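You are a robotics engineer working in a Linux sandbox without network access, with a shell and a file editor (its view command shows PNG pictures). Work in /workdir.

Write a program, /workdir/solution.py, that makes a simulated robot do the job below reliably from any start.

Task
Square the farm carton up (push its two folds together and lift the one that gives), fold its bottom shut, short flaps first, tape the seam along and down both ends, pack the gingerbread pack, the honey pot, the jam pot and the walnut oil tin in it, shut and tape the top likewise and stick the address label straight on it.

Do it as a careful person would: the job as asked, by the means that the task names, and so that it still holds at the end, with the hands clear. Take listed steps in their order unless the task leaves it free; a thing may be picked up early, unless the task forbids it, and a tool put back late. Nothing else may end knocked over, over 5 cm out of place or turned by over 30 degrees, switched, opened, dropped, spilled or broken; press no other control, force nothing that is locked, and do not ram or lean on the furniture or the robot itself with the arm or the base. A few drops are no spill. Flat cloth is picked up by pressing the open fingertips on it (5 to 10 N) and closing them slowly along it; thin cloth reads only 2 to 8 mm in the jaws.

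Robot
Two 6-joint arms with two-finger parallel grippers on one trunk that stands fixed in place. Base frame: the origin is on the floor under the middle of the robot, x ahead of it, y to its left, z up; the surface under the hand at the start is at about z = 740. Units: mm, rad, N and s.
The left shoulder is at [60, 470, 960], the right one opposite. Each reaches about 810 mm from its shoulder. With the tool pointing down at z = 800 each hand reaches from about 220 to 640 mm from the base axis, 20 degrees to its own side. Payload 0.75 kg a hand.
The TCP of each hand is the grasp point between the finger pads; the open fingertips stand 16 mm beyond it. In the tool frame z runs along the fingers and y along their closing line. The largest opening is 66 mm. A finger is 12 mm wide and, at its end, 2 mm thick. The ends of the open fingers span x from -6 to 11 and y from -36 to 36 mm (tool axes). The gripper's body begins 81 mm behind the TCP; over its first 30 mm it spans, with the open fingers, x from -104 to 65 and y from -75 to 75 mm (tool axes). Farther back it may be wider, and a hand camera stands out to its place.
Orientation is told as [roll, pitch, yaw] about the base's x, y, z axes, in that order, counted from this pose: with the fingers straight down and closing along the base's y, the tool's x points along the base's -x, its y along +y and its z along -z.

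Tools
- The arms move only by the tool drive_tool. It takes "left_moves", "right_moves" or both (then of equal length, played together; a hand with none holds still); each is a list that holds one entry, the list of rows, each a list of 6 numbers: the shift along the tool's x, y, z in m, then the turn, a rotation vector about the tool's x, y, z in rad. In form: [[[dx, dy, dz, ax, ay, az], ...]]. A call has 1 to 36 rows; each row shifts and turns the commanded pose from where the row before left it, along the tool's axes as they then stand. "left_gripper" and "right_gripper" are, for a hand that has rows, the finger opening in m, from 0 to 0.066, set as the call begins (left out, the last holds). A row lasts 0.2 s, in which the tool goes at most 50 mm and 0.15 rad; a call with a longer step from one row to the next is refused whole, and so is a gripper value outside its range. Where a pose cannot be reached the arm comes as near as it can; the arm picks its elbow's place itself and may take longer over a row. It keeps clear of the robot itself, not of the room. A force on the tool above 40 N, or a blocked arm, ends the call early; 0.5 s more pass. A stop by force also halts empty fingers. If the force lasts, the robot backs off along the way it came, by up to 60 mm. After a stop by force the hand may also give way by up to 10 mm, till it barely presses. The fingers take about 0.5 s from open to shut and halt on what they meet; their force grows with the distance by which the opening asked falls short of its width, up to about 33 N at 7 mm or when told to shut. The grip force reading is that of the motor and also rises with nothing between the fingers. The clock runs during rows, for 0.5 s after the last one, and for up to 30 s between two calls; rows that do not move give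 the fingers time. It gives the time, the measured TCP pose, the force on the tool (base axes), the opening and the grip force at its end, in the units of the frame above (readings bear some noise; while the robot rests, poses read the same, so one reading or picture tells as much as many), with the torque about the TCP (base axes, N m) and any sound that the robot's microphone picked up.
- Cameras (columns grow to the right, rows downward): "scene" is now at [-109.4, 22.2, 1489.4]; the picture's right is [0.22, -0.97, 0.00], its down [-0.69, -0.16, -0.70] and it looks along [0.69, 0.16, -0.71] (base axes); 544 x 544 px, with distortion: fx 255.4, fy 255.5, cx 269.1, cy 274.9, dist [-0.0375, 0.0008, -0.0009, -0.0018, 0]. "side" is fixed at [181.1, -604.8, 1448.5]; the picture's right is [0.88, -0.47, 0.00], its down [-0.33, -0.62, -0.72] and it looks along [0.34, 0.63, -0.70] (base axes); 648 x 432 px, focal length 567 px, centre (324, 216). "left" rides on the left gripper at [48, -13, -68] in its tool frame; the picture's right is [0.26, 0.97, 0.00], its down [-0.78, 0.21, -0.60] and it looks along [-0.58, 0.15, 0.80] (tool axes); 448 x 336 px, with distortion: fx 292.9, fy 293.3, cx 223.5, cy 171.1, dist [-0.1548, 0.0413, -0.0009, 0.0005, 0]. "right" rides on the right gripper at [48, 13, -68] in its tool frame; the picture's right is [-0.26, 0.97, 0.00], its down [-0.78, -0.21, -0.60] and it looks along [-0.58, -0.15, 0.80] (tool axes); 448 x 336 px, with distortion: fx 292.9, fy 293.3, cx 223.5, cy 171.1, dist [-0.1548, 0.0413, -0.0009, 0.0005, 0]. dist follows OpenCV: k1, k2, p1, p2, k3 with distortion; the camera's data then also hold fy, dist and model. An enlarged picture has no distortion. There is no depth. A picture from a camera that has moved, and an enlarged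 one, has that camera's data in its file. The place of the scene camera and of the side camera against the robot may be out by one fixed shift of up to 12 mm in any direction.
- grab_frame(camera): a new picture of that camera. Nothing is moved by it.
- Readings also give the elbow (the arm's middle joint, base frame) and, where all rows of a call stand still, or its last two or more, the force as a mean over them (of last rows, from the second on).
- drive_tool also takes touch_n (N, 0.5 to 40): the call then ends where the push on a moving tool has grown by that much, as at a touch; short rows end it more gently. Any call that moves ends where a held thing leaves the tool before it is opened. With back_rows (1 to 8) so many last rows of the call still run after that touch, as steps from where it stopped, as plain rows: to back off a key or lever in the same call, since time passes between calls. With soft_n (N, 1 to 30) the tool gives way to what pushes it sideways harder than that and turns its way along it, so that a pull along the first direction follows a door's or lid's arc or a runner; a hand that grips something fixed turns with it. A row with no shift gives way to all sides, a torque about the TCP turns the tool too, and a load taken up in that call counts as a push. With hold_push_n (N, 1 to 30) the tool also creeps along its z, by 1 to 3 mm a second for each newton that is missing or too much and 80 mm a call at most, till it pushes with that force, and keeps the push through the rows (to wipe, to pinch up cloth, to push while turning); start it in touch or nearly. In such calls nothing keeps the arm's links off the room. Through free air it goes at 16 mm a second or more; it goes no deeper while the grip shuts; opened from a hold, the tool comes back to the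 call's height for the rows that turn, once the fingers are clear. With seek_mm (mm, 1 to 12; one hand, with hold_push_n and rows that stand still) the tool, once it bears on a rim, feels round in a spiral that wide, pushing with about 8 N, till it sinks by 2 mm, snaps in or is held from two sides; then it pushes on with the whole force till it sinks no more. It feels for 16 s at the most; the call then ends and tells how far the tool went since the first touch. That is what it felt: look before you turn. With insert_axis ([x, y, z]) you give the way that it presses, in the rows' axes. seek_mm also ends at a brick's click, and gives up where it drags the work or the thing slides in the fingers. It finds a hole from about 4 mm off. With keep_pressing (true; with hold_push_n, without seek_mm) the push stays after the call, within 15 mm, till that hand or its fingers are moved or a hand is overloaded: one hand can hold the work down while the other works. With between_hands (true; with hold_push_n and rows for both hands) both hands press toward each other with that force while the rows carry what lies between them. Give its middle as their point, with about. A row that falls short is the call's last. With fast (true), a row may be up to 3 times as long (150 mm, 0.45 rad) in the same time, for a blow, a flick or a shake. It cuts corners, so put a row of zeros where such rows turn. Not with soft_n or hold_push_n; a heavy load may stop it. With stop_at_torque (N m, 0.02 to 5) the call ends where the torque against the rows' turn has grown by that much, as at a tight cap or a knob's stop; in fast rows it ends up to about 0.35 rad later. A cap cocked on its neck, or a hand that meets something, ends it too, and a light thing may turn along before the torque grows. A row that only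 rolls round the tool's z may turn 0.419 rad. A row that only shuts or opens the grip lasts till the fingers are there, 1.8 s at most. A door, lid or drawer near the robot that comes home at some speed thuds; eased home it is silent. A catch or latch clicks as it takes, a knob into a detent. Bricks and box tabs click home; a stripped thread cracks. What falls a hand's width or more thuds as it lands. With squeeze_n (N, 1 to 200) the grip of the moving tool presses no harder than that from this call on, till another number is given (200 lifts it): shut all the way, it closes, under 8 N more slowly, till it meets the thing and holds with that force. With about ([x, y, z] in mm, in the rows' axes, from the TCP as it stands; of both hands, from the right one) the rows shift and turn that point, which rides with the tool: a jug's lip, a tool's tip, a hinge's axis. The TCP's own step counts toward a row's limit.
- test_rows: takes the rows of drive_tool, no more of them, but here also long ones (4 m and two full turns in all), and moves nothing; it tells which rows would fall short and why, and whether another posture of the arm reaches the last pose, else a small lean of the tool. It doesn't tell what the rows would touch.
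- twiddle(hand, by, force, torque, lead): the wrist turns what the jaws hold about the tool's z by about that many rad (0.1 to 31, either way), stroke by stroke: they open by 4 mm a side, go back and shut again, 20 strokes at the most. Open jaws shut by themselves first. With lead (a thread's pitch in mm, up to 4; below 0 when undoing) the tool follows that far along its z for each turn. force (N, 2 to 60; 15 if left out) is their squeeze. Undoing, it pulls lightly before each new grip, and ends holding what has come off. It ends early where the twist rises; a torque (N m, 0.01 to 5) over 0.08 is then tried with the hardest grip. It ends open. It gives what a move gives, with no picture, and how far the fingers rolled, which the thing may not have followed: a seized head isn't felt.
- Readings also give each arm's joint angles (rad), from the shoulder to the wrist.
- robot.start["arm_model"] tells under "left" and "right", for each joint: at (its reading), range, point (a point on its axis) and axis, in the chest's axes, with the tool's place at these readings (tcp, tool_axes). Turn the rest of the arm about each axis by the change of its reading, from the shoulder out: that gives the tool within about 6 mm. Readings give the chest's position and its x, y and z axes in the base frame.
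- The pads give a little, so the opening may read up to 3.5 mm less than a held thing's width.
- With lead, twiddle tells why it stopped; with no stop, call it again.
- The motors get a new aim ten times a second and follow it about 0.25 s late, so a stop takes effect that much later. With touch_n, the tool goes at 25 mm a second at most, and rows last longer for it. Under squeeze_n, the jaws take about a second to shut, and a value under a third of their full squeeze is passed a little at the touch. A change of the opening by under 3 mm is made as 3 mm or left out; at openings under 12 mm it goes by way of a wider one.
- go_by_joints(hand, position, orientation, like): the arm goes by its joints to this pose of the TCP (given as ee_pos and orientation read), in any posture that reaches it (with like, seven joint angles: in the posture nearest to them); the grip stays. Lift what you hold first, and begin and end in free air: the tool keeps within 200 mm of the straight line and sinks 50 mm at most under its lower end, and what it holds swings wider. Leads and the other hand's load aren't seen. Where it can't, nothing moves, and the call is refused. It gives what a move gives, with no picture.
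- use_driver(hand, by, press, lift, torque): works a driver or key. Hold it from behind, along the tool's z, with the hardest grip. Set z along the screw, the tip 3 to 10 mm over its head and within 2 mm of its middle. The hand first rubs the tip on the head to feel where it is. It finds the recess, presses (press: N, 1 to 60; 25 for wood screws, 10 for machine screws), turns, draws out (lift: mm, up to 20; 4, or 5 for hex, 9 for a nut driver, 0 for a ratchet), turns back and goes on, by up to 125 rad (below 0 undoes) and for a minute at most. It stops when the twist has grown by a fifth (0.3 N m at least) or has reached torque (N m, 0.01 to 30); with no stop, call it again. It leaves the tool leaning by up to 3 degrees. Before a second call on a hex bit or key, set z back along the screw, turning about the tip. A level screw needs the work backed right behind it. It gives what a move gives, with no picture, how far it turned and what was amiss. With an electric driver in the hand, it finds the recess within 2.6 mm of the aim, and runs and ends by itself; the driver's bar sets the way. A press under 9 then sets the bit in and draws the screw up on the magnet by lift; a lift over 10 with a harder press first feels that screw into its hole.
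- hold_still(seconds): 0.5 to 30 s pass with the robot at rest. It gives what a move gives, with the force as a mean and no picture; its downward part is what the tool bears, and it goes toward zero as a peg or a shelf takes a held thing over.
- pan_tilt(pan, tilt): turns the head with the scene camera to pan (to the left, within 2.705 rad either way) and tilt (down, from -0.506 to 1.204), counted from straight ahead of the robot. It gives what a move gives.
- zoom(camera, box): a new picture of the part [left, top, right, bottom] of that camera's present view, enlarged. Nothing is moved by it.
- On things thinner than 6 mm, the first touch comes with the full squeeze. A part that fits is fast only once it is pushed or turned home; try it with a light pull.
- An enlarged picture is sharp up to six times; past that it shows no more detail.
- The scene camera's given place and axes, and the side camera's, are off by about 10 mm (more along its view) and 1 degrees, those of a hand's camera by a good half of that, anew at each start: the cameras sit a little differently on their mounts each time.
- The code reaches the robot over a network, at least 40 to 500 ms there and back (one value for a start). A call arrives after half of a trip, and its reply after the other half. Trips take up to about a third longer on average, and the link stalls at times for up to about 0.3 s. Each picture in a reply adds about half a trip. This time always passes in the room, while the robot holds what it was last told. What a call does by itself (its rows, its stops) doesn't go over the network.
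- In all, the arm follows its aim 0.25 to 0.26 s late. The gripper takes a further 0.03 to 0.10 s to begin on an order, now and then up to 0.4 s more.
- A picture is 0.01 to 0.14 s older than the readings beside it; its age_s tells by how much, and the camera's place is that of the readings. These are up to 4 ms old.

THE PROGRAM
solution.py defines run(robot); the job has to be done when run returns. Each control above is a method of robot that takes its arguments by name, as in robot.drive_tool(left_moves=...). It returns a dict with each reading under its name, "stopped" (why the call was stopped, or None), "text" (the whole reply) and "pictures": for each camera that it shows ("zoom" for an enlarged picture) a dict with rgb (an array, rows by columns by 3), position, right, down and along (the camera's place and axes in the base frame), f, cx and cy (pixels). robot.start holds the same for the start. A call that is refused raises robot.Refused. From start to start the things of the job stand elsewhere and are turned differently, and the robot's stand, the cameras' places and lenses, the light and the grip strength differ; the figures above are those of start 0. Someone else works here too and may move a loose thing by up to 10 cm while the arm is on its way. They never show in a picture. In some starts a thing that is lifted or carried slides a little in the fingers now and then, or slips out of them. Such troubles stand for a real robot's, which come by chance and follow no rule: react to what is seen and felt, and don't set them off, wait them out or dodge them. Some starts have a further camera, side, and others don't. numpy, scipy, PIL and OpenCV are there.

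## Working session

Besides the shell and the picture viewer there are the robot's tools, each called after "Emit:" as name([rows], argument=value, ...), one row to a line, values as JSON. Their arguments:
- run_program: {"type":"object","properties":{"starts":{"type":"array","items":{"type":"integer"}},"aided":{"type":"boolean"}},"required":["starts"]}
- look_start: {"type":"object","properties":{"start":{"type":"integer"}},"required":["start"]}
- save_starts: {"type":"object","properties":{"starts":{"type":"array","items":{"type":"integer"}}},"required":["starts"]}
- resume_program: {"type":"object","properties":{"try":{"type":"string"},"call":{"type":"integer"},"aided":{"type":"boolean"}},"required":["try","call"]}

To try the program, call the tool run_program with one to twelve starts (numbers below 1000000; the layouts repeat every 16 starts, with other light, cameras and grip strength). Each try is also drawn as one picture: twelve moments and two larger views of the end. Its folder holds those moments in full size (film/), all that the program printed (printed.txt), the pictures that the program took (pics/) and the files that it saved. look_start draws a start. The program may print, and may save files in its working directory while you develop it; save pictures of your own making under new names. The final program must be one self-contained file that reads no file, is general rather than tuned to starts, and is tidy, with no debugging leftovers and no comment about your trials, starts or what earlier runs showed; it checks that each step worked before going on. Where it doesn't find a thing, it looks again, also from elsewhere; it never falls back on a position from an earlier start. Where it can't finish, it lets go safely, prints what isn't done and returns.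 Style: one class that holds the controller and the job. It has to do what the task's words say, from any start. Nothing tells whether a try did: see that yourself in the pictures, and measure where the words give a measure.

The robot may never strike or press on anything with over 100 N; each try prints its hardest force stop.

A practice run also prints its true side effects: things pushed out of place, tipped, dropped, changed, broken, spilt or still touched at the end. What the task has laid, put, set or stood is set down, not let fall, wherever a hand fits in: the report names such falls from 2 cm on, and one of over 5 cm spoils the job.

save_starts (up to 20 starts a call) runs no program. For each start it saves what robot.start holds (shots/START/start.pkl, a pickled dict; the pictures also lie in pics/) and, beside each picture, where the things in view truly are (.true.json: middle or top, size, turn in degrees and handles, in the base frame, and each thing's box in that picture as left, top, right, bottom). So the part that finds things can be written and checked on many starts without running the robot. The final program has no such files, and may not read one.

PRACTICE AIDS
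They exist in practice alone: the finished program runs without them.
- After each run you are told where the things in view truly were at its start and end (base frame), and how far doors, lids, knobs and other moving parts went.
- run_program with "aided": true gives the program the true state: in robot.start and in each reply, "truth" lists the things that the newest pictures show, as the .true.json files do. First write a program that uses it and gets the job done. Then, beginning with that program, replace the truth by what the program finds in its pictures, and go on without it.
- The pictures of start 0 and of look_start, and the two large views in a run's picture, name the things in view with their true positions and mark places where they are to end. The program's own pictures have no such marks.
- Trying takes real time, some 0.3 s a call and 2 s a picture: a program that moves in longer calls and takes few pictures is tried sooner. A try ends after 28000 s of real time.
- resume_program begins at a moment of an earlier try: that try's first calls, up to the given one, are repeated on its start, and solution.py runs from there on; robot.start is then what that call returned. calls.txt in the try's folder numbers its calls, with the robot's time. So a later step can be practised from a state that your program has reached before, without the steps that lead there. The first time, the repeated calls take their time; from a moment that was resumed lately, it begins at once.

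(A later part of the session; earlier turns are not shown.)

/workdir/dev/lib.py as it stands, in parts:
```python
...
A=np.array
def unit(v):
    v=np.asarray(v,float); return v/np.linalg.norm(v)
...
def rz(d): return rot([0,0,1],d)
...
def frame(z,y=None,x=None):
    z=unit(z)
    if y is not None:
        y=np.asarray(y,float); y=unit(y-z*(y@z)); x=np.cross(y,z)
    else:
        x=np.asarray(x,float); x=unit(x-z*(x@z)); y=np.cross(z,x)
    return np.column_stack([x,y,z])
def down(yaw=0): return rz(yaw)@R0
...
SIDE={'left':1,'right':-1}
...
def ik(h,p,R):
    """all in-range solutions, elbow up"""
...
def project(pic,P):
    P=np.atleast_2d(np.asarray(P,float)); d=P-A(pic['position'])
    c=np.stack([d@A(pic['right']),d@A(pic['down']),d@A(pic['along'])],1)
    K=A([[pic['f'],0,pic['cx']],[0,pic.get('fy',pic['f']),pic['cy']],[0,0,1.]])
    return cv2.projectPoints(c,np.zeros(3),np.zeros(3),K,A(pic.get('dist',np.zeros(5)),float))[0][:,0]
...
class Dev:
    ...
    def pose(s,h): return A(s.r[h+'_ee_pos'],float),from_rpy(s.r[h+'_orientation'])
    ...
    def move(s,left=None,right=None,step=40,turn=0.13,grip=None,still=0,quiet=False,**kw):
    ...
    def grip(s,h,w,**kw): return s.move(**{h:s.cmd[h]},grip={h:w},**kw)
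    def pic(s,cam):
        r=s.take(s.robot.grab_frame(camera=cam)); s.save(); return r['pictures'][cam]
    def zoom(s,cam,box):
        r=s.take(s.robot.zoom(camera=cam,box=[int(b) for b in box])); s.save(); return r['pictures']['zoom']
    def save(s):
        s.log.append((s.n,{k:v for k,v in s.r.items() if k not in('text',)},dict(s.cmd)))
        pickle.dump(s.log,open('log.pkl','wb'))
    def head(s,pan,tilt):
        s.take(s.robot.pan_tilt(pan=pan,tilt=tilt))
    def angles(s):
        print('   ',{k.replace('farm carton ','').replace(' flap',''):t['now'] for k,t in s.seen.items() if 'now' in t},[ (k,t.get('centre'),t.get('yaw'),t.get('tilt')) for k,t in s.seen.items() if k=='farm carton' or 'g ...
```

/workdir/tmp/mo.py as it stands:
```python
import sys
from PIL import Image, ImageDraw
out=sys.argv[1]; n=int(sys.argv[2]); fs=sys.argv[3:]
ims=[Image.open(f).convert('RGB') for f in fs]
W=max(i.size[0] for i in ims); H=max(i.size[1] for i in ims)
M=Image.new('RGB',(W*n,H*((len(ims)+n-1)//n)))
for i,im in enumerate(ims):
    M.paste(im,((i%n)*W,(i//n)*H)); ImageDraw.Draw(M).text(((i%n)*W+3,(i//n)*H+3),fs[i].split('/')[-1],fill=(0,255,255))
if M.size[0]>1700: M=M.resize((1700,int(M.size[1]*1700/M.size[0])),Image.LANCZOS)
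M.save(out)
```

Emit:
run_program(starts=[8], aided=true)

```text
start 8: the program ran to its end; ended at 17 s after 16 calls; force stops 0; side effects: none; picture: runs/003_start8/film.png
truly, at the start (base frame, mm): farm carton middle [450.0, -40.0, 742.0], turned -90.0 degrees; gingerbread pack middle [372.0, 336.0, 761.0], turned 129.0 degrees; farm carton inside top [400.0, -40.0, 823.0], turned -90.0 degrees; honey pot middle [328.0, -372.0, 769.0], turned -177.0 degrees; jam pot middle [514.0, -386.0, 769.0], turned -32.0 degrees; walnut oil tin middle [431.0, 117.0, 774.0], turned 152.0 degrees; address label middle [548.0, 200.0, 815.0], turned -90.0 degrees; farm carton left bottom flap middle [358.0, -10.0, 748.0], turned to 0.0 degrees (shut 90.0, open 0.0); farm carton front bottom flap middle [354.0, -40.0, 742.0], turned to 0.0 degrees (shut 90.0, open 0.0); farm carton left wall middle [450.0, -10.0, 748.0], turned to 2.0 degrees (shut 90.0, open 0.0); farm carton back bottom flap middle [354.0, -200.0, 751.0], turned to 0.0 degrees (shut 90.0, open 0.0); farm carton right bottom flap middle [358.0, -230.0, 745.0], turned to -0.0 degrees (shut 90.0, open 0.0); farm carton back wall middle [450.0, -200.0, 751.0], turned to 178.0 degrees (shut 90.0, open 0.0); farm carton right wall middle [450.0, -230.0, 745.0], turned to 2.0 degrees (shut 90.0, open 0.0); farm carton left top flap middle [542.0, -10.0, 748.0], turned to 0.0 degrees (shut 90.0, open 0.0); label feeder middle [581.0, 200.0, 777.0], turned -90.0 degrees
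truly, at the end (base frame, mm): farm carton middle [450.0, -40.0, 742.0], turned -90.0 degrees; gingerbread pack middle [372.0, 336.0, 761.0], turned 129.0 degrees; farm carton inside top [400.0, -40.0, 823.0], turned -90.0 degrees; honey pot middle [328.0, -372.0, 769.0], turned -177.0 degrees; jam pot middle [514.0, -386.0, 769.0], turned -32.0 degrees; walnut oil tin middle [431.0, 117.0, 774.0], turned 152.0 degrees; address label middle [548.0, 200.0, 815.0], turned -90.0 degrees; red tape gun middle [469.0, -513.0, 769.0], turned 5.0 degrees; label feeder middle [581.0, 200.0, 777.0], turned -90.0 degrees; farm carton left wall middle [450.0, -10.0, 748.0], turned to 2.0 degrees (shut 90.0, open 0.0); farm carton left top flap middle [542.0, -10.0, 748.0], turned to 0.0 degrees (shut 90.0, open 0.0); farm carton left bottom flap middle [358.0, -10.0, 748.0], turned to 0.0 degrees (shut 90.0, open 0.0); farm carton front top flap middle [546.0, -40.0, 742.0], turned to 0.0 degrees (shut 90.0, open 0.0); farm carton front bottom flap middle [354.0, -40.0, 742.0], turned to 0.0 degrees (shut 90.0, open 0.0); order book middle [840.0, -640.0, 749.0], turned -97.0 degrees; farm carton right top flap middle [542.0, -230.0, 745.0], turned to -0.0 degrees (shut 90.0, open 0.0)
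truly, parts that move: farm carton left bottom flap turns from 90 (shut) to 0 (open) degrees: 0 at the start, 0 to 0 on the way, 0 at the end; farm carton front bottom flap turns from 90 (shut) to 0 (open) degrees: 0 at the start, 0 to 0 on the way, 0 at the end; farm carton left wall turns from 90 (shut) to 0 (open) degrees: 2 at the start, 2 to 2 on the way, 2 at the end; farm carton back bottom flap turns from 90 (shut) to 0 (open) degrees: 0 at the start, 0 to 0 on the way, 0 at the end; farm carton right bottom flap turns from 90 (shut) to 0 (open) degrees: -0 at the start, -0 to -0 on the way, -0 at the end; farm carton back wall turns from 90 (shut) to 0 (open) degrees: 178 at the start, 178 to 178 on the way, 178 at the end; farm carton right wall turns from 90 (shut) to 0 (open) degrees: 2 at the start, 2 to 2 on the way, 2 at the end; farm carton left top flap turns from 90 (shut) to 0 (open) degrees: 0 at the start, 0 to 0 on the way, 0 at the end
/workdir/runs/003_start8 <class 'list'> [{'name': 'farm carton', 'centre': [450.0, -40.0, 742.0], 'size': [220.0, 111.0, 4.0], 'yaw': -90.0, 'tilt': 0, 'foot_top_z': [740.0, 743.0]}, {'name': 'gingerbread pack', 'centre': [372.0, 336.0, 761.0], 'size': [120.0, 48.0, 42.0], 'yaw': 129.0, 'tilt': 0, 'foot_top_z': [740.0, 782.0]}, {'name': '
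#2 t4 l p[399.  228.3 922.9] e[-1.  -1.7 -7.1] er[ 0.6  1.  -0. ] F[ 8.6 -6.6 -0.9] M[ 0.19  0.13 -0.04] w66.1 g0.1 q[0.62 0.28 1.66 0.   1.22 0.62]
#2 t4 r p[ 378.7 -517.6  931.2] e[-1.3  2.4  1.2] er[ 0.8 -0.3  0.1] F[-2.4  1.9  2.9] M[0.   0.28 0.02] w66.1 g0.0 q[-0.16 -0.03  2.05  0.02  1.12 -0.17]
{'name': 'red tape gun', 'centre': [469.0, -513.0, 769.0], 'size': [307.0, 125.0, 58.0], 'yaw': 5.0, 'tilt': 0, 'foot_top_z': [740.0, 798.0], 'handles': [[377.0, -538.0, 769.0]]}
#5 t7 l p[525.1 221.2 925.9] e[-1.2 -0.8  2.3] er[-0.4 -0.2 -0.3] F[-18.3   5.9  -2. ] M[ 0.02 -0.21  0.07] w66.1 g0.0 q[0.32 0.81 0.84 0.47 1.69 0.32]
#5 t7 r p[ 437.3 -517.9  965.2] e[-1.6  2.3 -0.6] er[ 0.7 -0.1  0.3] F[-14.3   2.3  -2.9] M[-0.1  -0.31 -0.01] w66.1 g0.1 q[-0.17  0.54  1.24  0.1   2.   -0.11]
{'name': 'red tape gun', 'centre': [469.0, -513.0, 769.0], 'size': [307.0, 125.0, 58.0], 'yaw': 5.0, 'tilt': 0, 'foot_top_z': [740.0, 798.0], 'handles': [[377.0, -538.0, 769.0]]}
#9 t11 l p[451.4 226.9 858.9] e[-0.3  0.2 -7.9] er[-0.3  1.6  0.5] F[ 9.3 -4.3 -3.6] M[-0.01  0.27  0.02] w66.1 g0.1 q[0.51 0.3  1.96 0.24 0.46 0.  ]
#9 t11 r p[ 549.9 -498.6  853.7] e[-0.5  1.6 -1.5] er[ 0.9  0.1 -0.1] F[-22.3   3.2  -0.5] M[-0.11 -0.33 -0.04] w66.1 g0.0 q[-0.12  1.08  0.57  0.16  2.02 -0.04]
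#13 t14 r p[ 450.4 -595.9  887.8] e[  0.4   4.1 -12.2] er[ 1.2  1.6 -0.2] F[11.7 -3.2 -1.4] M[-0.03  0.25  0.01] w66.1 g0.1 q[-0.32  0.32  1.73  0.01  1.12 -1.02]
#14 t16 r p[ 504.2 -621.9  846.7] e[-1.1  4.7 -3.6] er[ 1.   0.1 -0.1] F[-12.2   7.5  -0.3] M[-0.21 -0.17 -0.13] w66.1 g0.0 q[-0.47  0.71  1.28  0.33  1.43 -1.87]
```

```bash
cd /workdir; P=runs/003_start8/pics; python3 tmp/mo.py tmp/m.png 3 $P/003_right.png $P/006_right.png $P/008_zoom.png $P/010_right.png $P/011_zoom.png $P/015_right.png $P/016_zoom.png $P/007_left.png $P/012_left.png; python3 -c "
from PIL import Image
i=Image.open('tmp/m.png'); i.resize((i.size[0]*5//4,i.size[1]*5//4),Image.LANCZOS).save('tmp/m.png')"
```

```text
Traceback (most recent call last):
  File "/workdir/tmp/mo.py", line 4, in <module>
    ims=[Image.open(f).convert('RGB') for f in fs]
         ~~~~~~~~~~^^^
FileNotFoundError: [Errno 2] No such file or directory: 'runs/003_start8/pics/006_right.png'
```

View /workdir/tmp/m.png

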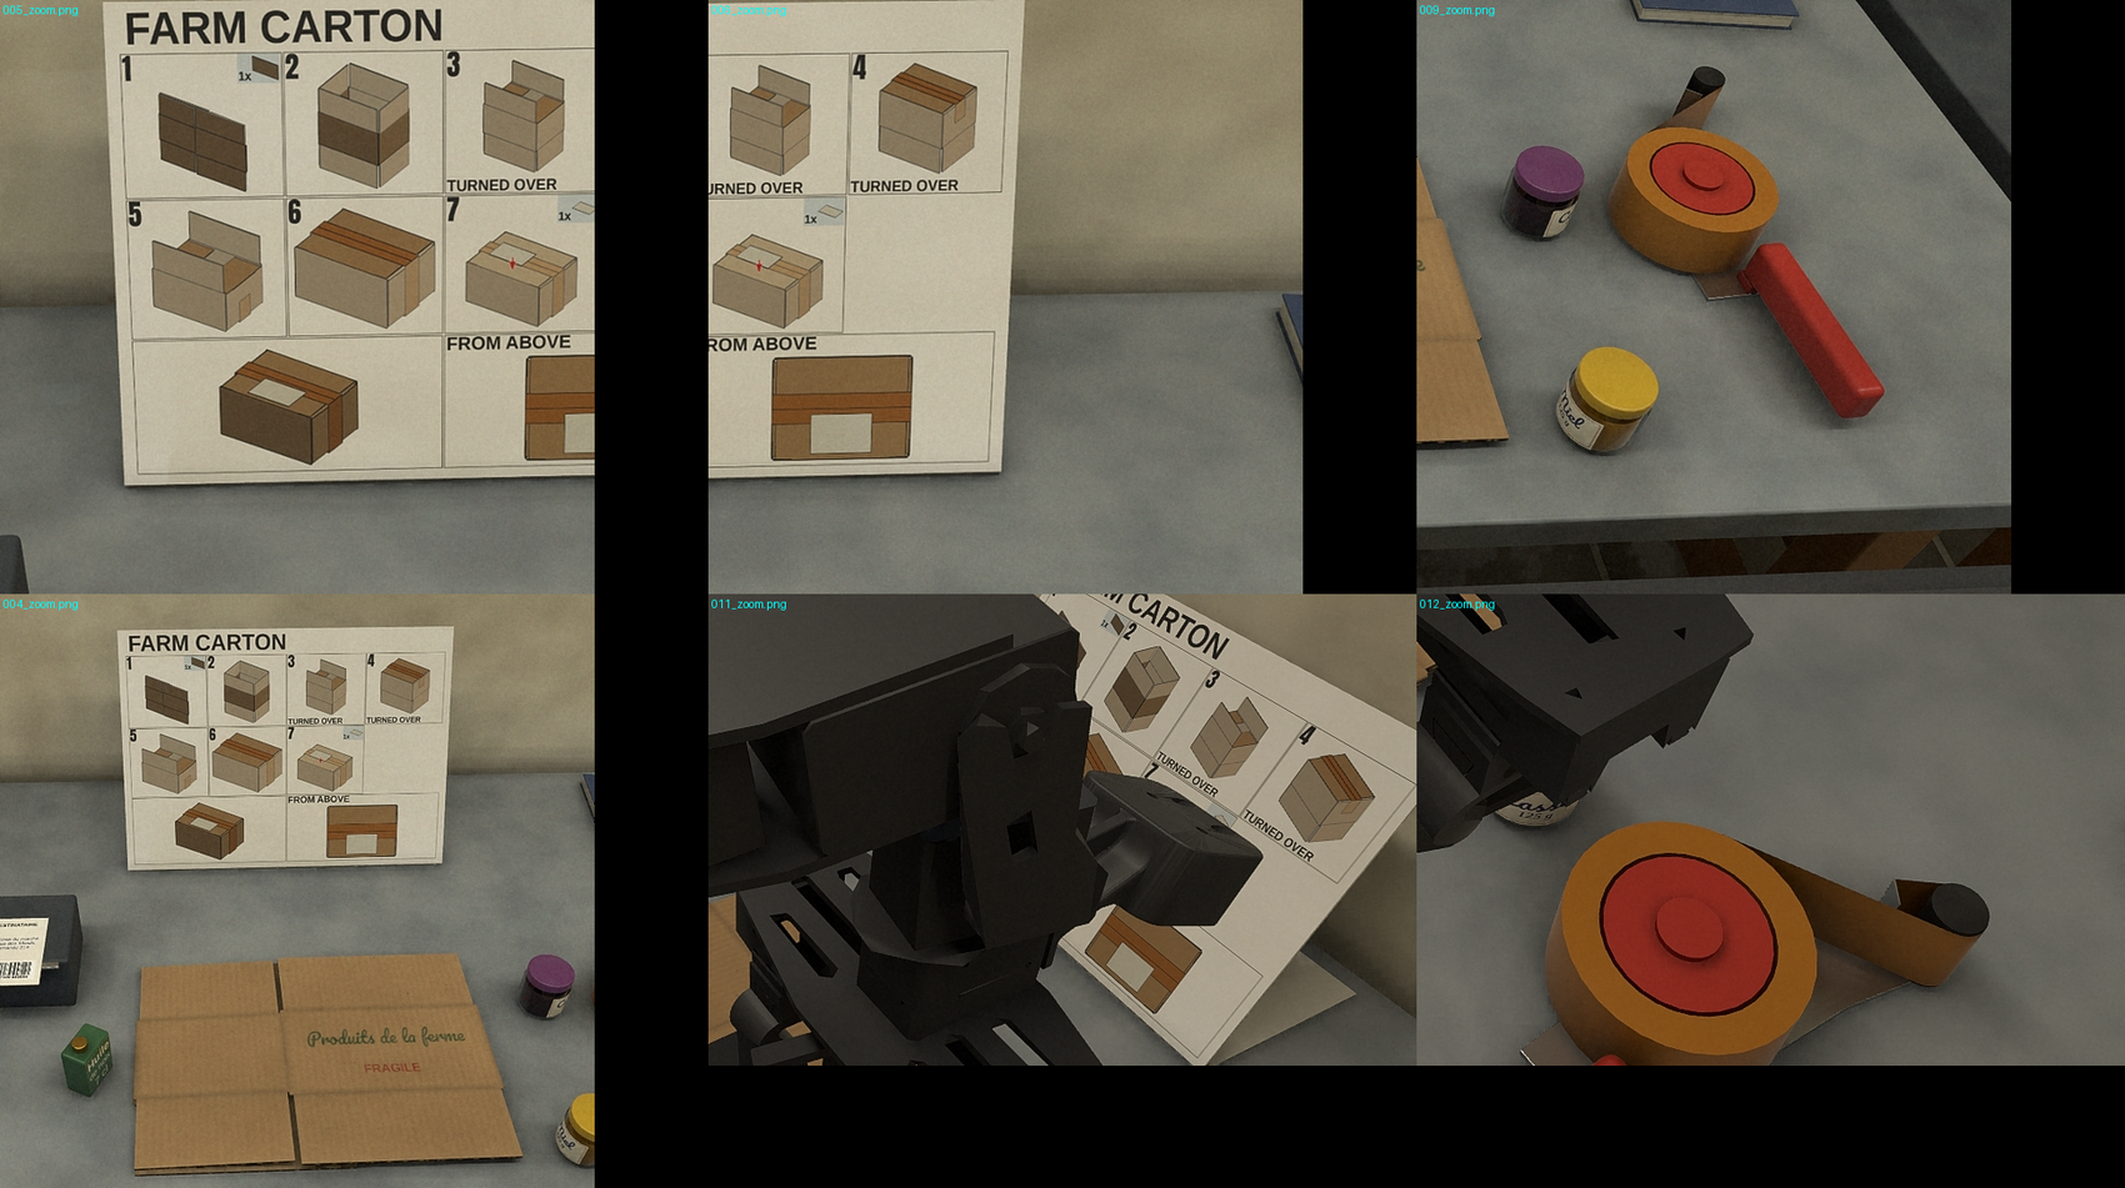

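```bash
cd /workdir; P=runs/003_start8/pics; ls $P/*.png | xargs -n1 basename | tr '\n' ' '; python3 tmp/mo.py tmp/m.png 3 $(ls $P/*.png | grep -v 000_ | tail -9)
```

```text
000_left.png 000_right.png 000_scene.png 000_side.png 003_right.png 004_left.png 007_right.png 008_left.png 009_zoom.png 011_right.png 012_zoom.png 013_left.png 017_right.png 018_zoom.png 
```

View /workdir/tmp/m.png

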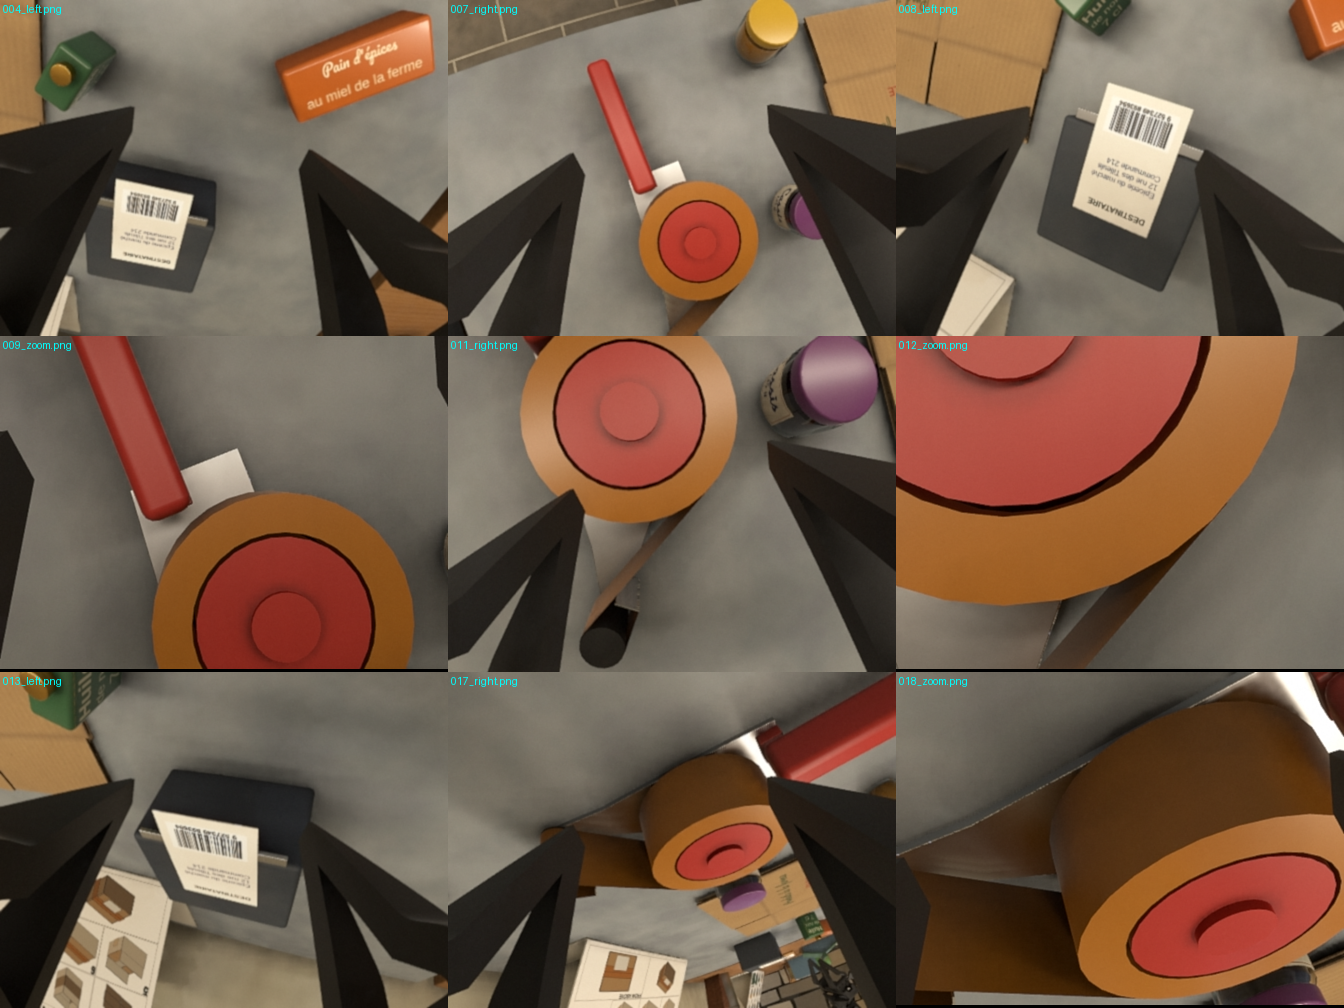

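```bash
cd /workdir; cat > dev/vis.py <<'E'
import sys; sys.path.insert(0,'/workdir/dev')
from lib import *
from PIL import Image
def load(f):
    p=json.load(open(f.replace('.png','.json'))); p['rgb']=np.array(Image.open(f).convert('RGB')); return p
def boxpts(c,s,yaw):
    P=A([[x,y,z] for z in(-1,1) for x,y in((-1,-1),(1,-1),(1,1),(-1,1))])*A(s)/2
    return P@rz(yaw).T+c
def line(im,pic,P,col=(0,255,0),closed=False,k=1):
    P=list(np.asarray(P,float))
    if closed: P=P+[P[0]]
    for a,b in zip(P[:-1],P[1:]):
        Q=np.linspace(a,b,12); d=Q-A(pic['position']); al=d@A(pic['along'])
        ok=al>0.45*np.linalg.norm(d,axis=1)
        if ok.sum()<2: continue
        uv=(project(pic,Q[ok])+0.5)*k-0.5
        cv2.polylines(im,[np.round(uv*16).astype(np.int32)],False,col,1,cv2.LINE_AA,4)
def drawbox(im,pic,c,s,yaw,k=1):
    P=boxpts(c,s,yaw); line(im,pic,P[4:],closed=True,k=k); line(im,pic,P[:4],(0,160,255),closed=True,k=k)
E
python3 - <<'E'
import sys; sys.path.insert(0,'/workdir/dev')
from vis import *
import glob
T={}
for f in glob.glob('/workdir/shots/8/pics/*.true.json'):
    for t in json.load(open(f))['things']: T[t['name']]=t
T['gun']={'centre': [469.0, -513.0, 769.0], 'size': [307.0, 125.0, 58.0], 'yaw': 5.0}
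fs=[]
for n in ['000_left','000_right','000_side','003_right','004_left','007_right','008_left','011_right','013_left']:
    p=load(f'/workdir/runs/003_start8/pics/{n}.png'); im=p['rgb'].copy()
    for t in T.values():
        if 'size' in t and 'centre' in t: drawbox(im,p,t['centre'],t['size'],t['yaw'])
    drawbox(im,p,[450,-120,746],[271,380,12],0)
    Image.fromarray(im[:336,:448] if 'side' not in n else im[50:386,100:548]).save(f'/workdir/tmp/{n}.png'); fs.append(f'/workdir/tmp/{n}.png')
os.system('python3 /workdir/tmp/mo.py /workdir/tmp/m.png 3 '+' '.join(fs))
E
```

```text
(no output)
```

View /workdir/tmp/m.png

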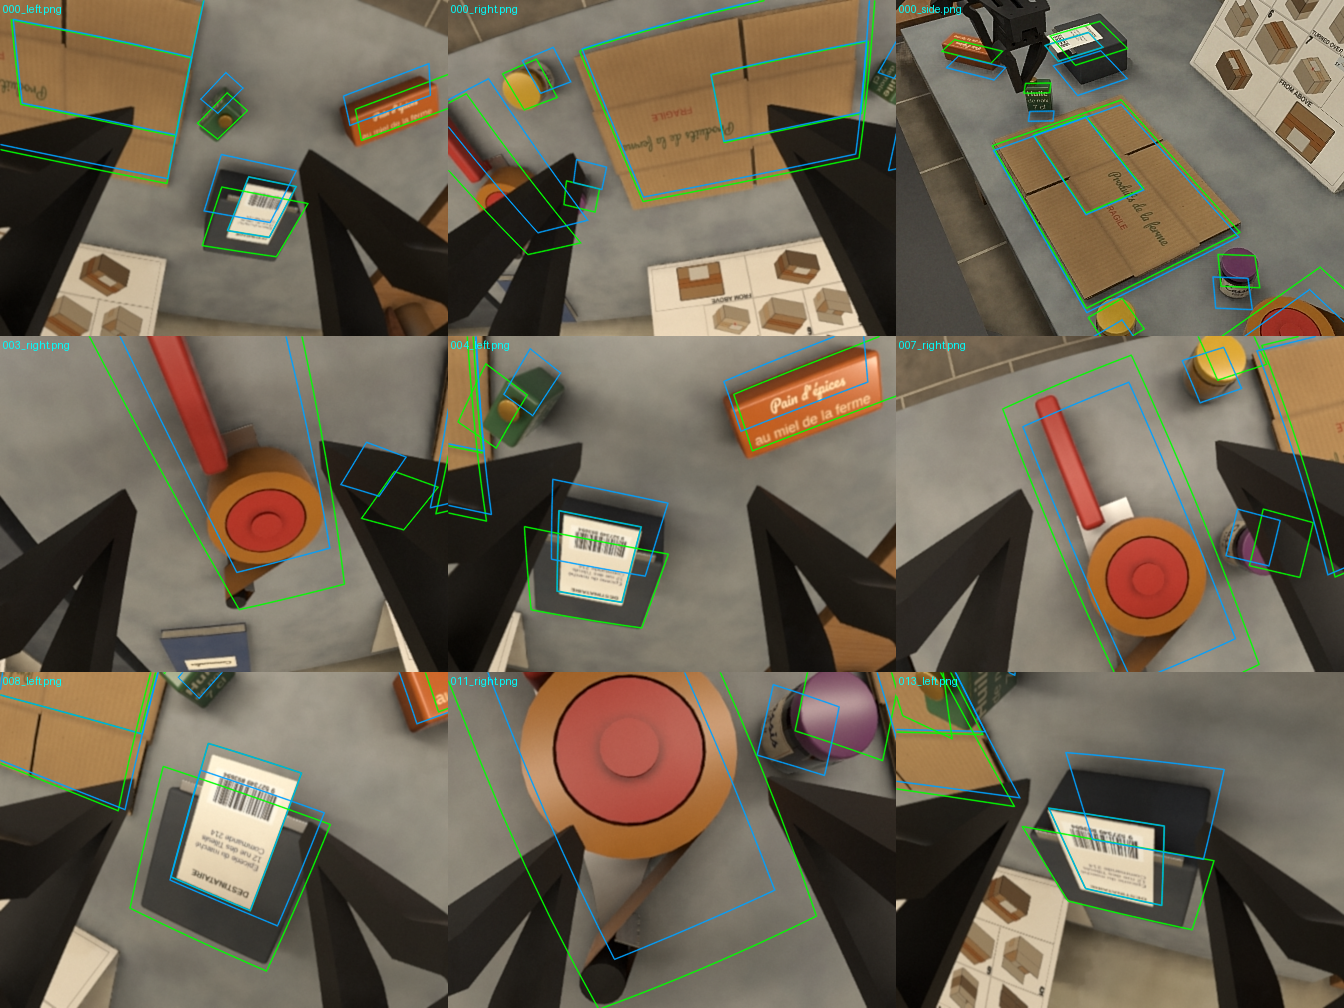

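```bash
cd /workdir; python3 - <<'E'
s=open('dev/lib.py').read()
s+='''    def zoomat(s,cam,P,mag=5):
        pic=s.pics[cam] if cam in getattr(s,'pics',{}) and cam in('side',) else None
        if pic is None: pic=s.pic(cam)
        H,W=pic['rgb'].shape[:2]; u,v=project(pic,P)[0]; w,h=W/mag/2,H/mag/2
        u=np.clip(u,w,W-w); v=np.clip(v,h,H-h)
        return s.zoom(cam,[u-w,v-h,u+w,v+h])
    def settle(s,h,p,R=None,n=1):
        for i in range(n):
            pm,Rm=s.pose(h); pc,Rc=s.cmd[h]
            s.move(**{h:(pc+p-pm,Rc if R is None else R@Rm.T@Rc)},still=1)
def lookat(h,target,along,dist,xhint):
    c=A([48,13*-SIDE[h],-68.]); al=unit([-0.58,0.15*SIDE[h],0.8])
    F=frame(along,x=xhint); T=frame(al,x=[1,0,0]); R=F@T.T
    return A(target)-unit(along)*dist-R@c,R
'''
open('dev/lib.py','w').write(s)
E
cat > tmp/last.sh <<'E'
#!/bin/bash
# usage: last.sh cols pattern [tail n]
cd /workdir; D=$(ls -d runs/* | sort | tail -1); python3 tmp/mo.py tmp/m.png $1 $(ls $D/pics/*.png | grep -v /000_ | grep -E "$2" | tail -${3:-12}); echo $D
E
chmod +x tmp/last.sh
dev/mk <<'E'
def run(robot):
    d=Dev(robot)
    d.head(-0.25,0.9)
    G=rz(5); g0=A([469,-513,769.])
    hp=g0+G@A([-55,-17,-5])
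    d.move(left=(A([330,200,1000.]),down(0)),right=(hp+[0,0,120],down(5)),grip={'right':50})
    d.move(right=hp,step=25,still=1)
    d.settle('right',hp,down(5))
    d.pic('right')
    d.grip('right',0,still=4)
    d.move(right=d.cmd['right'][0]+[0,0,150],step=20,still=2)
    d.pic('right'); d.angles()
    d.zoomat('scene',d.pose('right')[0]+[60,0,0],4)
    def gun(al):
        u=A([np.cos(np.radians(al)),0,-np.sin(np.radians(al))]); return frame([0,1,0],x=-u)
    print(ik('right',[350,-200,980],gun(35)))
    d.move(right=(A([350,-200,980.]),gun(35)),still=2)
    d.pic('right'); d.angles()
    d.zoomat('scene',[430,-200,920],4)
    d.move(left=lookat('left',[485,-200,845],[0.25,-1,-0.2],200,[0,0,-1]),still=2)
    d.pic('left'); d.angles()
    d.zoomat('left',[485,-200,845],2.5)
E
```

```text
(no output)
```

Emit:
run_program(starts=[8], aided=true)

```text
start 8: the program ran to its end; ended at 23 s after 18 calls; force stops 0; side effects: fp gun is still touched; picture: runs/004_start8/film.png
truly, at the start (base frame, mm): farm carton middle [450.0, -40.0, 742.0], turned -90.0 degrees; gingerbread pack middle [372.0, 336.0, 761.0], turned 129.0 degrees; farm carton inside top [400.0, -40.0, 823.0], turned -90.0 degrees; honey pot middle [328.0, -372.0, 769.0], turned -177.0 degrees; jam pot middle [514.0, -386.0, 769.0], turned -32.0 degrees; walnut oil tin middle [431.0, 117.0, 774.0], turned 152.0 degrees; address label middle [548.0, 200.0, 815.0], turned -90.0 degrees; farm carton left bottom flap middle [358.0, -10.0, 748.0], turned to 0.0 degrees (shut 90.0, open 0.0); farm carton front bottom flap middle [354.0, -40.0, 742.0], turned to 0.0 degrees (shut 90.0, open 0.0); farm carton left wall middle [450.0, -10.0, 748.0], turned to 2.0 degrees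 (shut 90.0, open 0.0); farm carton back bottom flap middle [354.0, -200.0, 751.0], turned to 0.0 degrees (shut 90.0, open 0.0); farm carton right bottom flap middle [358.0, -230.0, 745.0], turned to -0.0 degrees (shut 90.0, open 0.0); farm carton back wall middle [450.0, -200.0, 751.0], turned to 178.0 degrees (shut 90.0, open 0.0); farm carton right wall middle [450.0, -230.0, 745.0], turned to 2.0 degrees (shut 90.0, open 0.0); farm carton left top flap middle [542.0, -10.0, 748.0], turned to 0.0 degrees (shut 90.0, open 0.0); label feeder middle [581.0, 200.0, 777.0], turned -90.0 degrees
truly, at the end (base frame, mm): gingerbread pack middle [372.0, 336.0, 761.0], turned 129.0 degrees; farm carton inside top [384.0, -29.0, 823.0], turned -80.0 degrees; honey pot middle [328.0, -372.0, 769.0], turned -177.0 degrees; jam pot middle [557.0, -296.0, 769.0], turned -48.0 degrees; walnut oil tin middle [431.0, 117.0, 774.0], turned 152.0 degrees; address label middle [548.0, 200.0, 815.0], turned -90.0 degrees; red tape gun middle [406.0, -172.0, 964.0], turned 41.0 degrees; farm carton back wall middle [460.0, -178.0, 751.0], turned to 178.0 degrees (shut 90.0, open 0.0); farm carton left wall middle [428.0, 9.0, 748.0], turned to 2.0 degrees (shut 90.0, open 0.0); farm carton front top flap middle [528.0, -5.0, 742.0], turned to 0.0 degrees (shut 90.0, open 0.0); farm carton back top flap middle [555.0, -162.0, 751.0], turned to 0.0 degrees (shut 90.0, open 0.0); farm carton right wall middle [465.0, -208.0, 745.0], turned to 2.0 degrees (shut 90.0, open 0.0); farm carton left top flap middle [519.0, 25.0, 748.0], turned to 0.0 degrees (shut 90.0, open 0.0); farm carton front bottom flap middle [338.0, -37.0, 742.0], turned to 0.0 degrees (shut 90.0, open 0.0); farm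 carton back bottom flap middle [365.0, -194.0, 751.0], turned to 0.0 degrees (shut 90.0, open 0.0); farm carton right top flap middle [556.0, -193.0, 745.0], turned to -0.0 degrees (shut 90.0, open 0.0)
truly, parts that move: farm carton left bottom flap turns from 90 (shut) to 0 (open) degrees: 0 at the start, 0 to 0 on the way, 0 at the end; farm carton front bottom flap turns from 90 (shut) to 0 (open) degrees: 0 at the start, 0 to 0 on the way, 0 at the end; farm carton left wall turns from 90 (shut) to 0 (open) degrees: 2 at the start, 2 to 2 on the way, 2 at the end; farm carton back bottom flap turns from 90 (shut) to 0 (open) degrees: 0 at the start, 0 to 0 on the way, 0 at the end; farm carton right bottom flap turns from 90 (shut) to 0 (open) degrees: -0 at the start, -0 to -0 on the way, -0 at the end; farm carton back wall turns from 90 (shut) to 0 (open) degrees: 178 at the start, 178 to 178 on the way, 178 at the end; farm carton right wall turns from 90 (shut) to 0 (open) degrees: 2 at the start, 2 to 2 on the way, 2 at the end; farm carton left top flap turns from 90 (shut) to 0 (open) degrees: 0 at the start, 0 to 0 on the way, 0 at the end
#2 t4 l p[330.3 198.1 995.1] e[ 0.3 -1.9 -4.9] er[ 0.5  0.5 -0.2] F[ 6.9 -7.6  1.2] M[0.21 0.04 0.  ] w66.1 g0.1 q[0.79 0.11 1.66 0.   1.39 0.78]
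#2 t4 r p[ 411.7 -528.8  883.7] e[-4.   5.9 -0.3] er[0.9 0.5 0.1] F[-7.   1.5  0.6] M[ 0.09  0.33 -0.04] w49.9 g0.0 q[-0.17  0.16  1.98  0.02  1.01 -0.27]
#3 t6 r p[ 418.5 -531.6  767. ] e[2.8 3.1 3. ] er[ 0.6 -0.2 -0. ] F[ 1.7 -1.   4.3] M[0.02 0.29 0.  ] w49.9 g0.1 q[-0.18  0.44  2.05  0.02  0.65 -0.28]
#4 t7 r p[ 416.7 -532.8  763.6] e[3.8 5.1 2.6] er[ 0.6 -0.6  0.1] F[ 2.5 -0.2  3.6] M[ 0.06  0.3  -0.04] w49.9 g0.0 q[-0.18  0.45  2.06  0.    0.63 -0.27]
#6 t10 r p[ 416.4 -532.8  763.4] e[3.5 5.1 2.4] er[ 0.7 -0.5  0.1] F[ 0.1 -0.1  4.7] M[-0.02 -0.03 -0.04] w22.0 g25.7 q[-0.18  0.45  2.06  0.    0.63 -0.27]
#7 t12 r p[ 406.4 -533.7  893.4] e[ -6.5   4.2 -17.6] er[1.2 2.8 0.3] F[ -0.4   0.5 -10.7] M[-0.16 -0.03 -0.04] w21.8 g26.1 q[-0.18  0.16  1.96  0.    1.09 -0.28]
    {'left bottom': 0.0, 'right wall': 2.0, 'right bottom': -0.0, 'left wall': 2.0, 'front bottom': 0.0, 'right top': -0.0, 'back wall': 178.0} [('farm carton', [450.0, -40.0, 742.0], -90.0, 0), ('red tape gun', [454.0, -509.0, 860.0], 8.0, 39)]
[array([ 0.238,  0.27 ,  2.305,  1.772,  1.444, -0.407]), array([ 0.238,  0.27 ,  2.305, -1.369, -1.444,  2.735])]
#11 t17 r p[ 350.6 -199.9  980.1] e[0.6 0.1 0.1] er[-0.6  0.9  0.1] F[3.1 0.  0.8] M[-0.55  0.31 -0.1 ] w21.8 g25.9 q[ 0.24  0.26  2.3   1.76  1.44 -0.38]
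    {'back bottom': 0.0, 'right bottom': -0.0, 'back wall': 178.0, 'right wall': 2.0, 'front bottom': 0.0, 'left bottom': 0.0, 'back top': 0.0, 'right top': -0.0} [('farm carton', [433.0, -21.0, 742.0], -80.0, 0), ('red tape gun', [407.0, -172.0, 965.0], 41.0, 109)]
#15 t22 l p[457.2 -89.9 869.7] e[-0.4 -0.4  3.7] er[-0.  -0.2  0. ] F[-14.3  14.5   0.5] M[-0.01 -0.15  0.07] w66.1 g0.0 q[ 0.81  1.01  0.76  0.69  0.89 -0.9 ]
    {'back wall': 178.0, 'left wall': 2.0, 'front top': 0.0, 'back top': 0.0, 'right wall': 2.0, 'left top': 0.0, 'front bottom': 0.0, 'back bottom': 0.0} [('farm carton', [433.0, -21.0, 742.0], -80.0, 0), ('red tape gun', [406.0, -172.0, 964.0], 41.0, 109)]
```

```bash
/workdir/tmp/last.sh 3 'right|zoom|left'
```

```text
runs/004_start8
```

View /workdir/tmp/m.png

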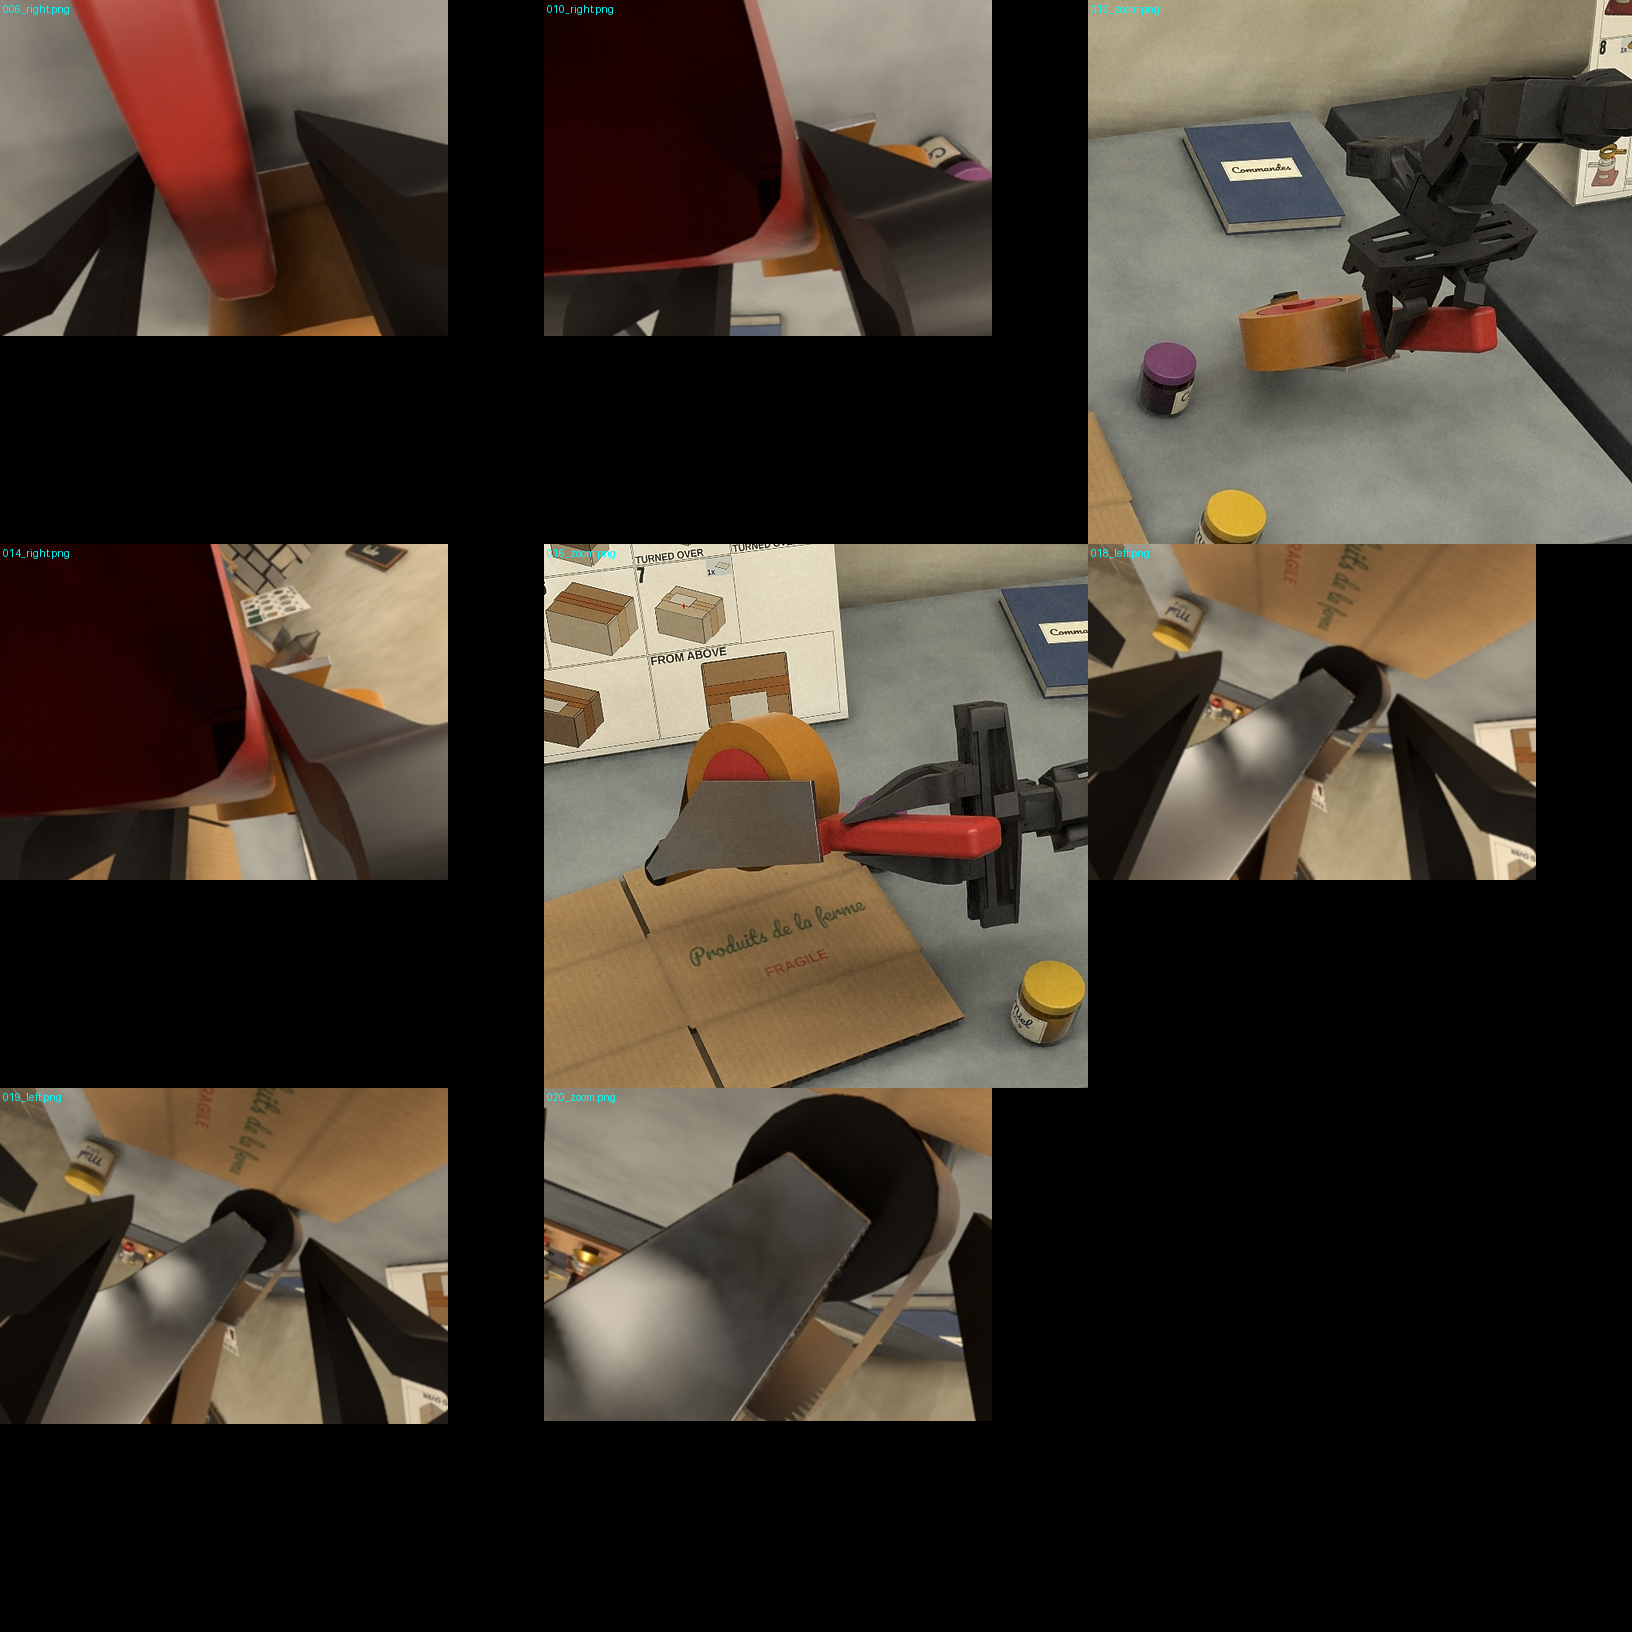

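```bash
cd /workdir; cat >> dev/lib.py <<'E'
def gunframe(al,yaw=0):
    a=np.radians(al); u=A([np.cos(a),0,-np.sin(a)]); v=A([np.sin(a),0,np.cos(a)])
    return rz(yaw)@np.column_stack([u,v,np.cross(u,v)])
def guntool(roller,G,gam=39,gu=-55):
    g=np.radians(gam); u,v,w=G.T
    R=frame(np.sin(g)*u-np.cos(g)*w,y=v)
    return A(roller)+G@A([gu-141,33,0]),R
E
dev/mk <<'E'
def run(robot):
    d=Dev(robot)
    d.head(-0.25,0.9)
    G=rz(5); g0=A([469,-513,769.])
    hp=g0+G@A([-55,-17,-5])
    d.move(left=(A([330,200,1000.]),down(0)),right=(hp+[0,0,120],down(5)),grip={'right':50})
    d.move(right=hp,step=25,still=1)
    d.settle('right',hp,down(5))
    d.grip('right',0,still=4)
    d.move(right=d.cmd['right'][0]+[0,0,260],step=20,still=2)
    d.move(right=guntool([540,-200,900],gunframe(35)),still=2)
    d.move(right=guntool([540,-200,800],gunframe(35)),left=lookat('left',[490,-200,775],[0.2,-1,-0.45],300,[0,0,-1]),still=2)
    d.pic('left'); d.angles()
    r=d.move(right=guntool([540,-200,740],gunframe(35)),step=5,touch_n=5)
    d.pic('left'); d.angles()
    d.move(right=d.cmd['right'][0]+[0,0,-8],still=2)
    d.pic('left'); d.angles()
    d.move(right=d.cmd['right'][0]+[-100,0,0],step=10,still=2)
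    d.pic('left'); d.angles()
    d.move(right=d.cmd['right'][0]+[0,0,40],step=10,still=2)
    d.pic('left'); d.angles()
    d.zoomat('scene',[480,-200,780],4)
    print(d.seen.keys())
E
```

```text
(no output)
```

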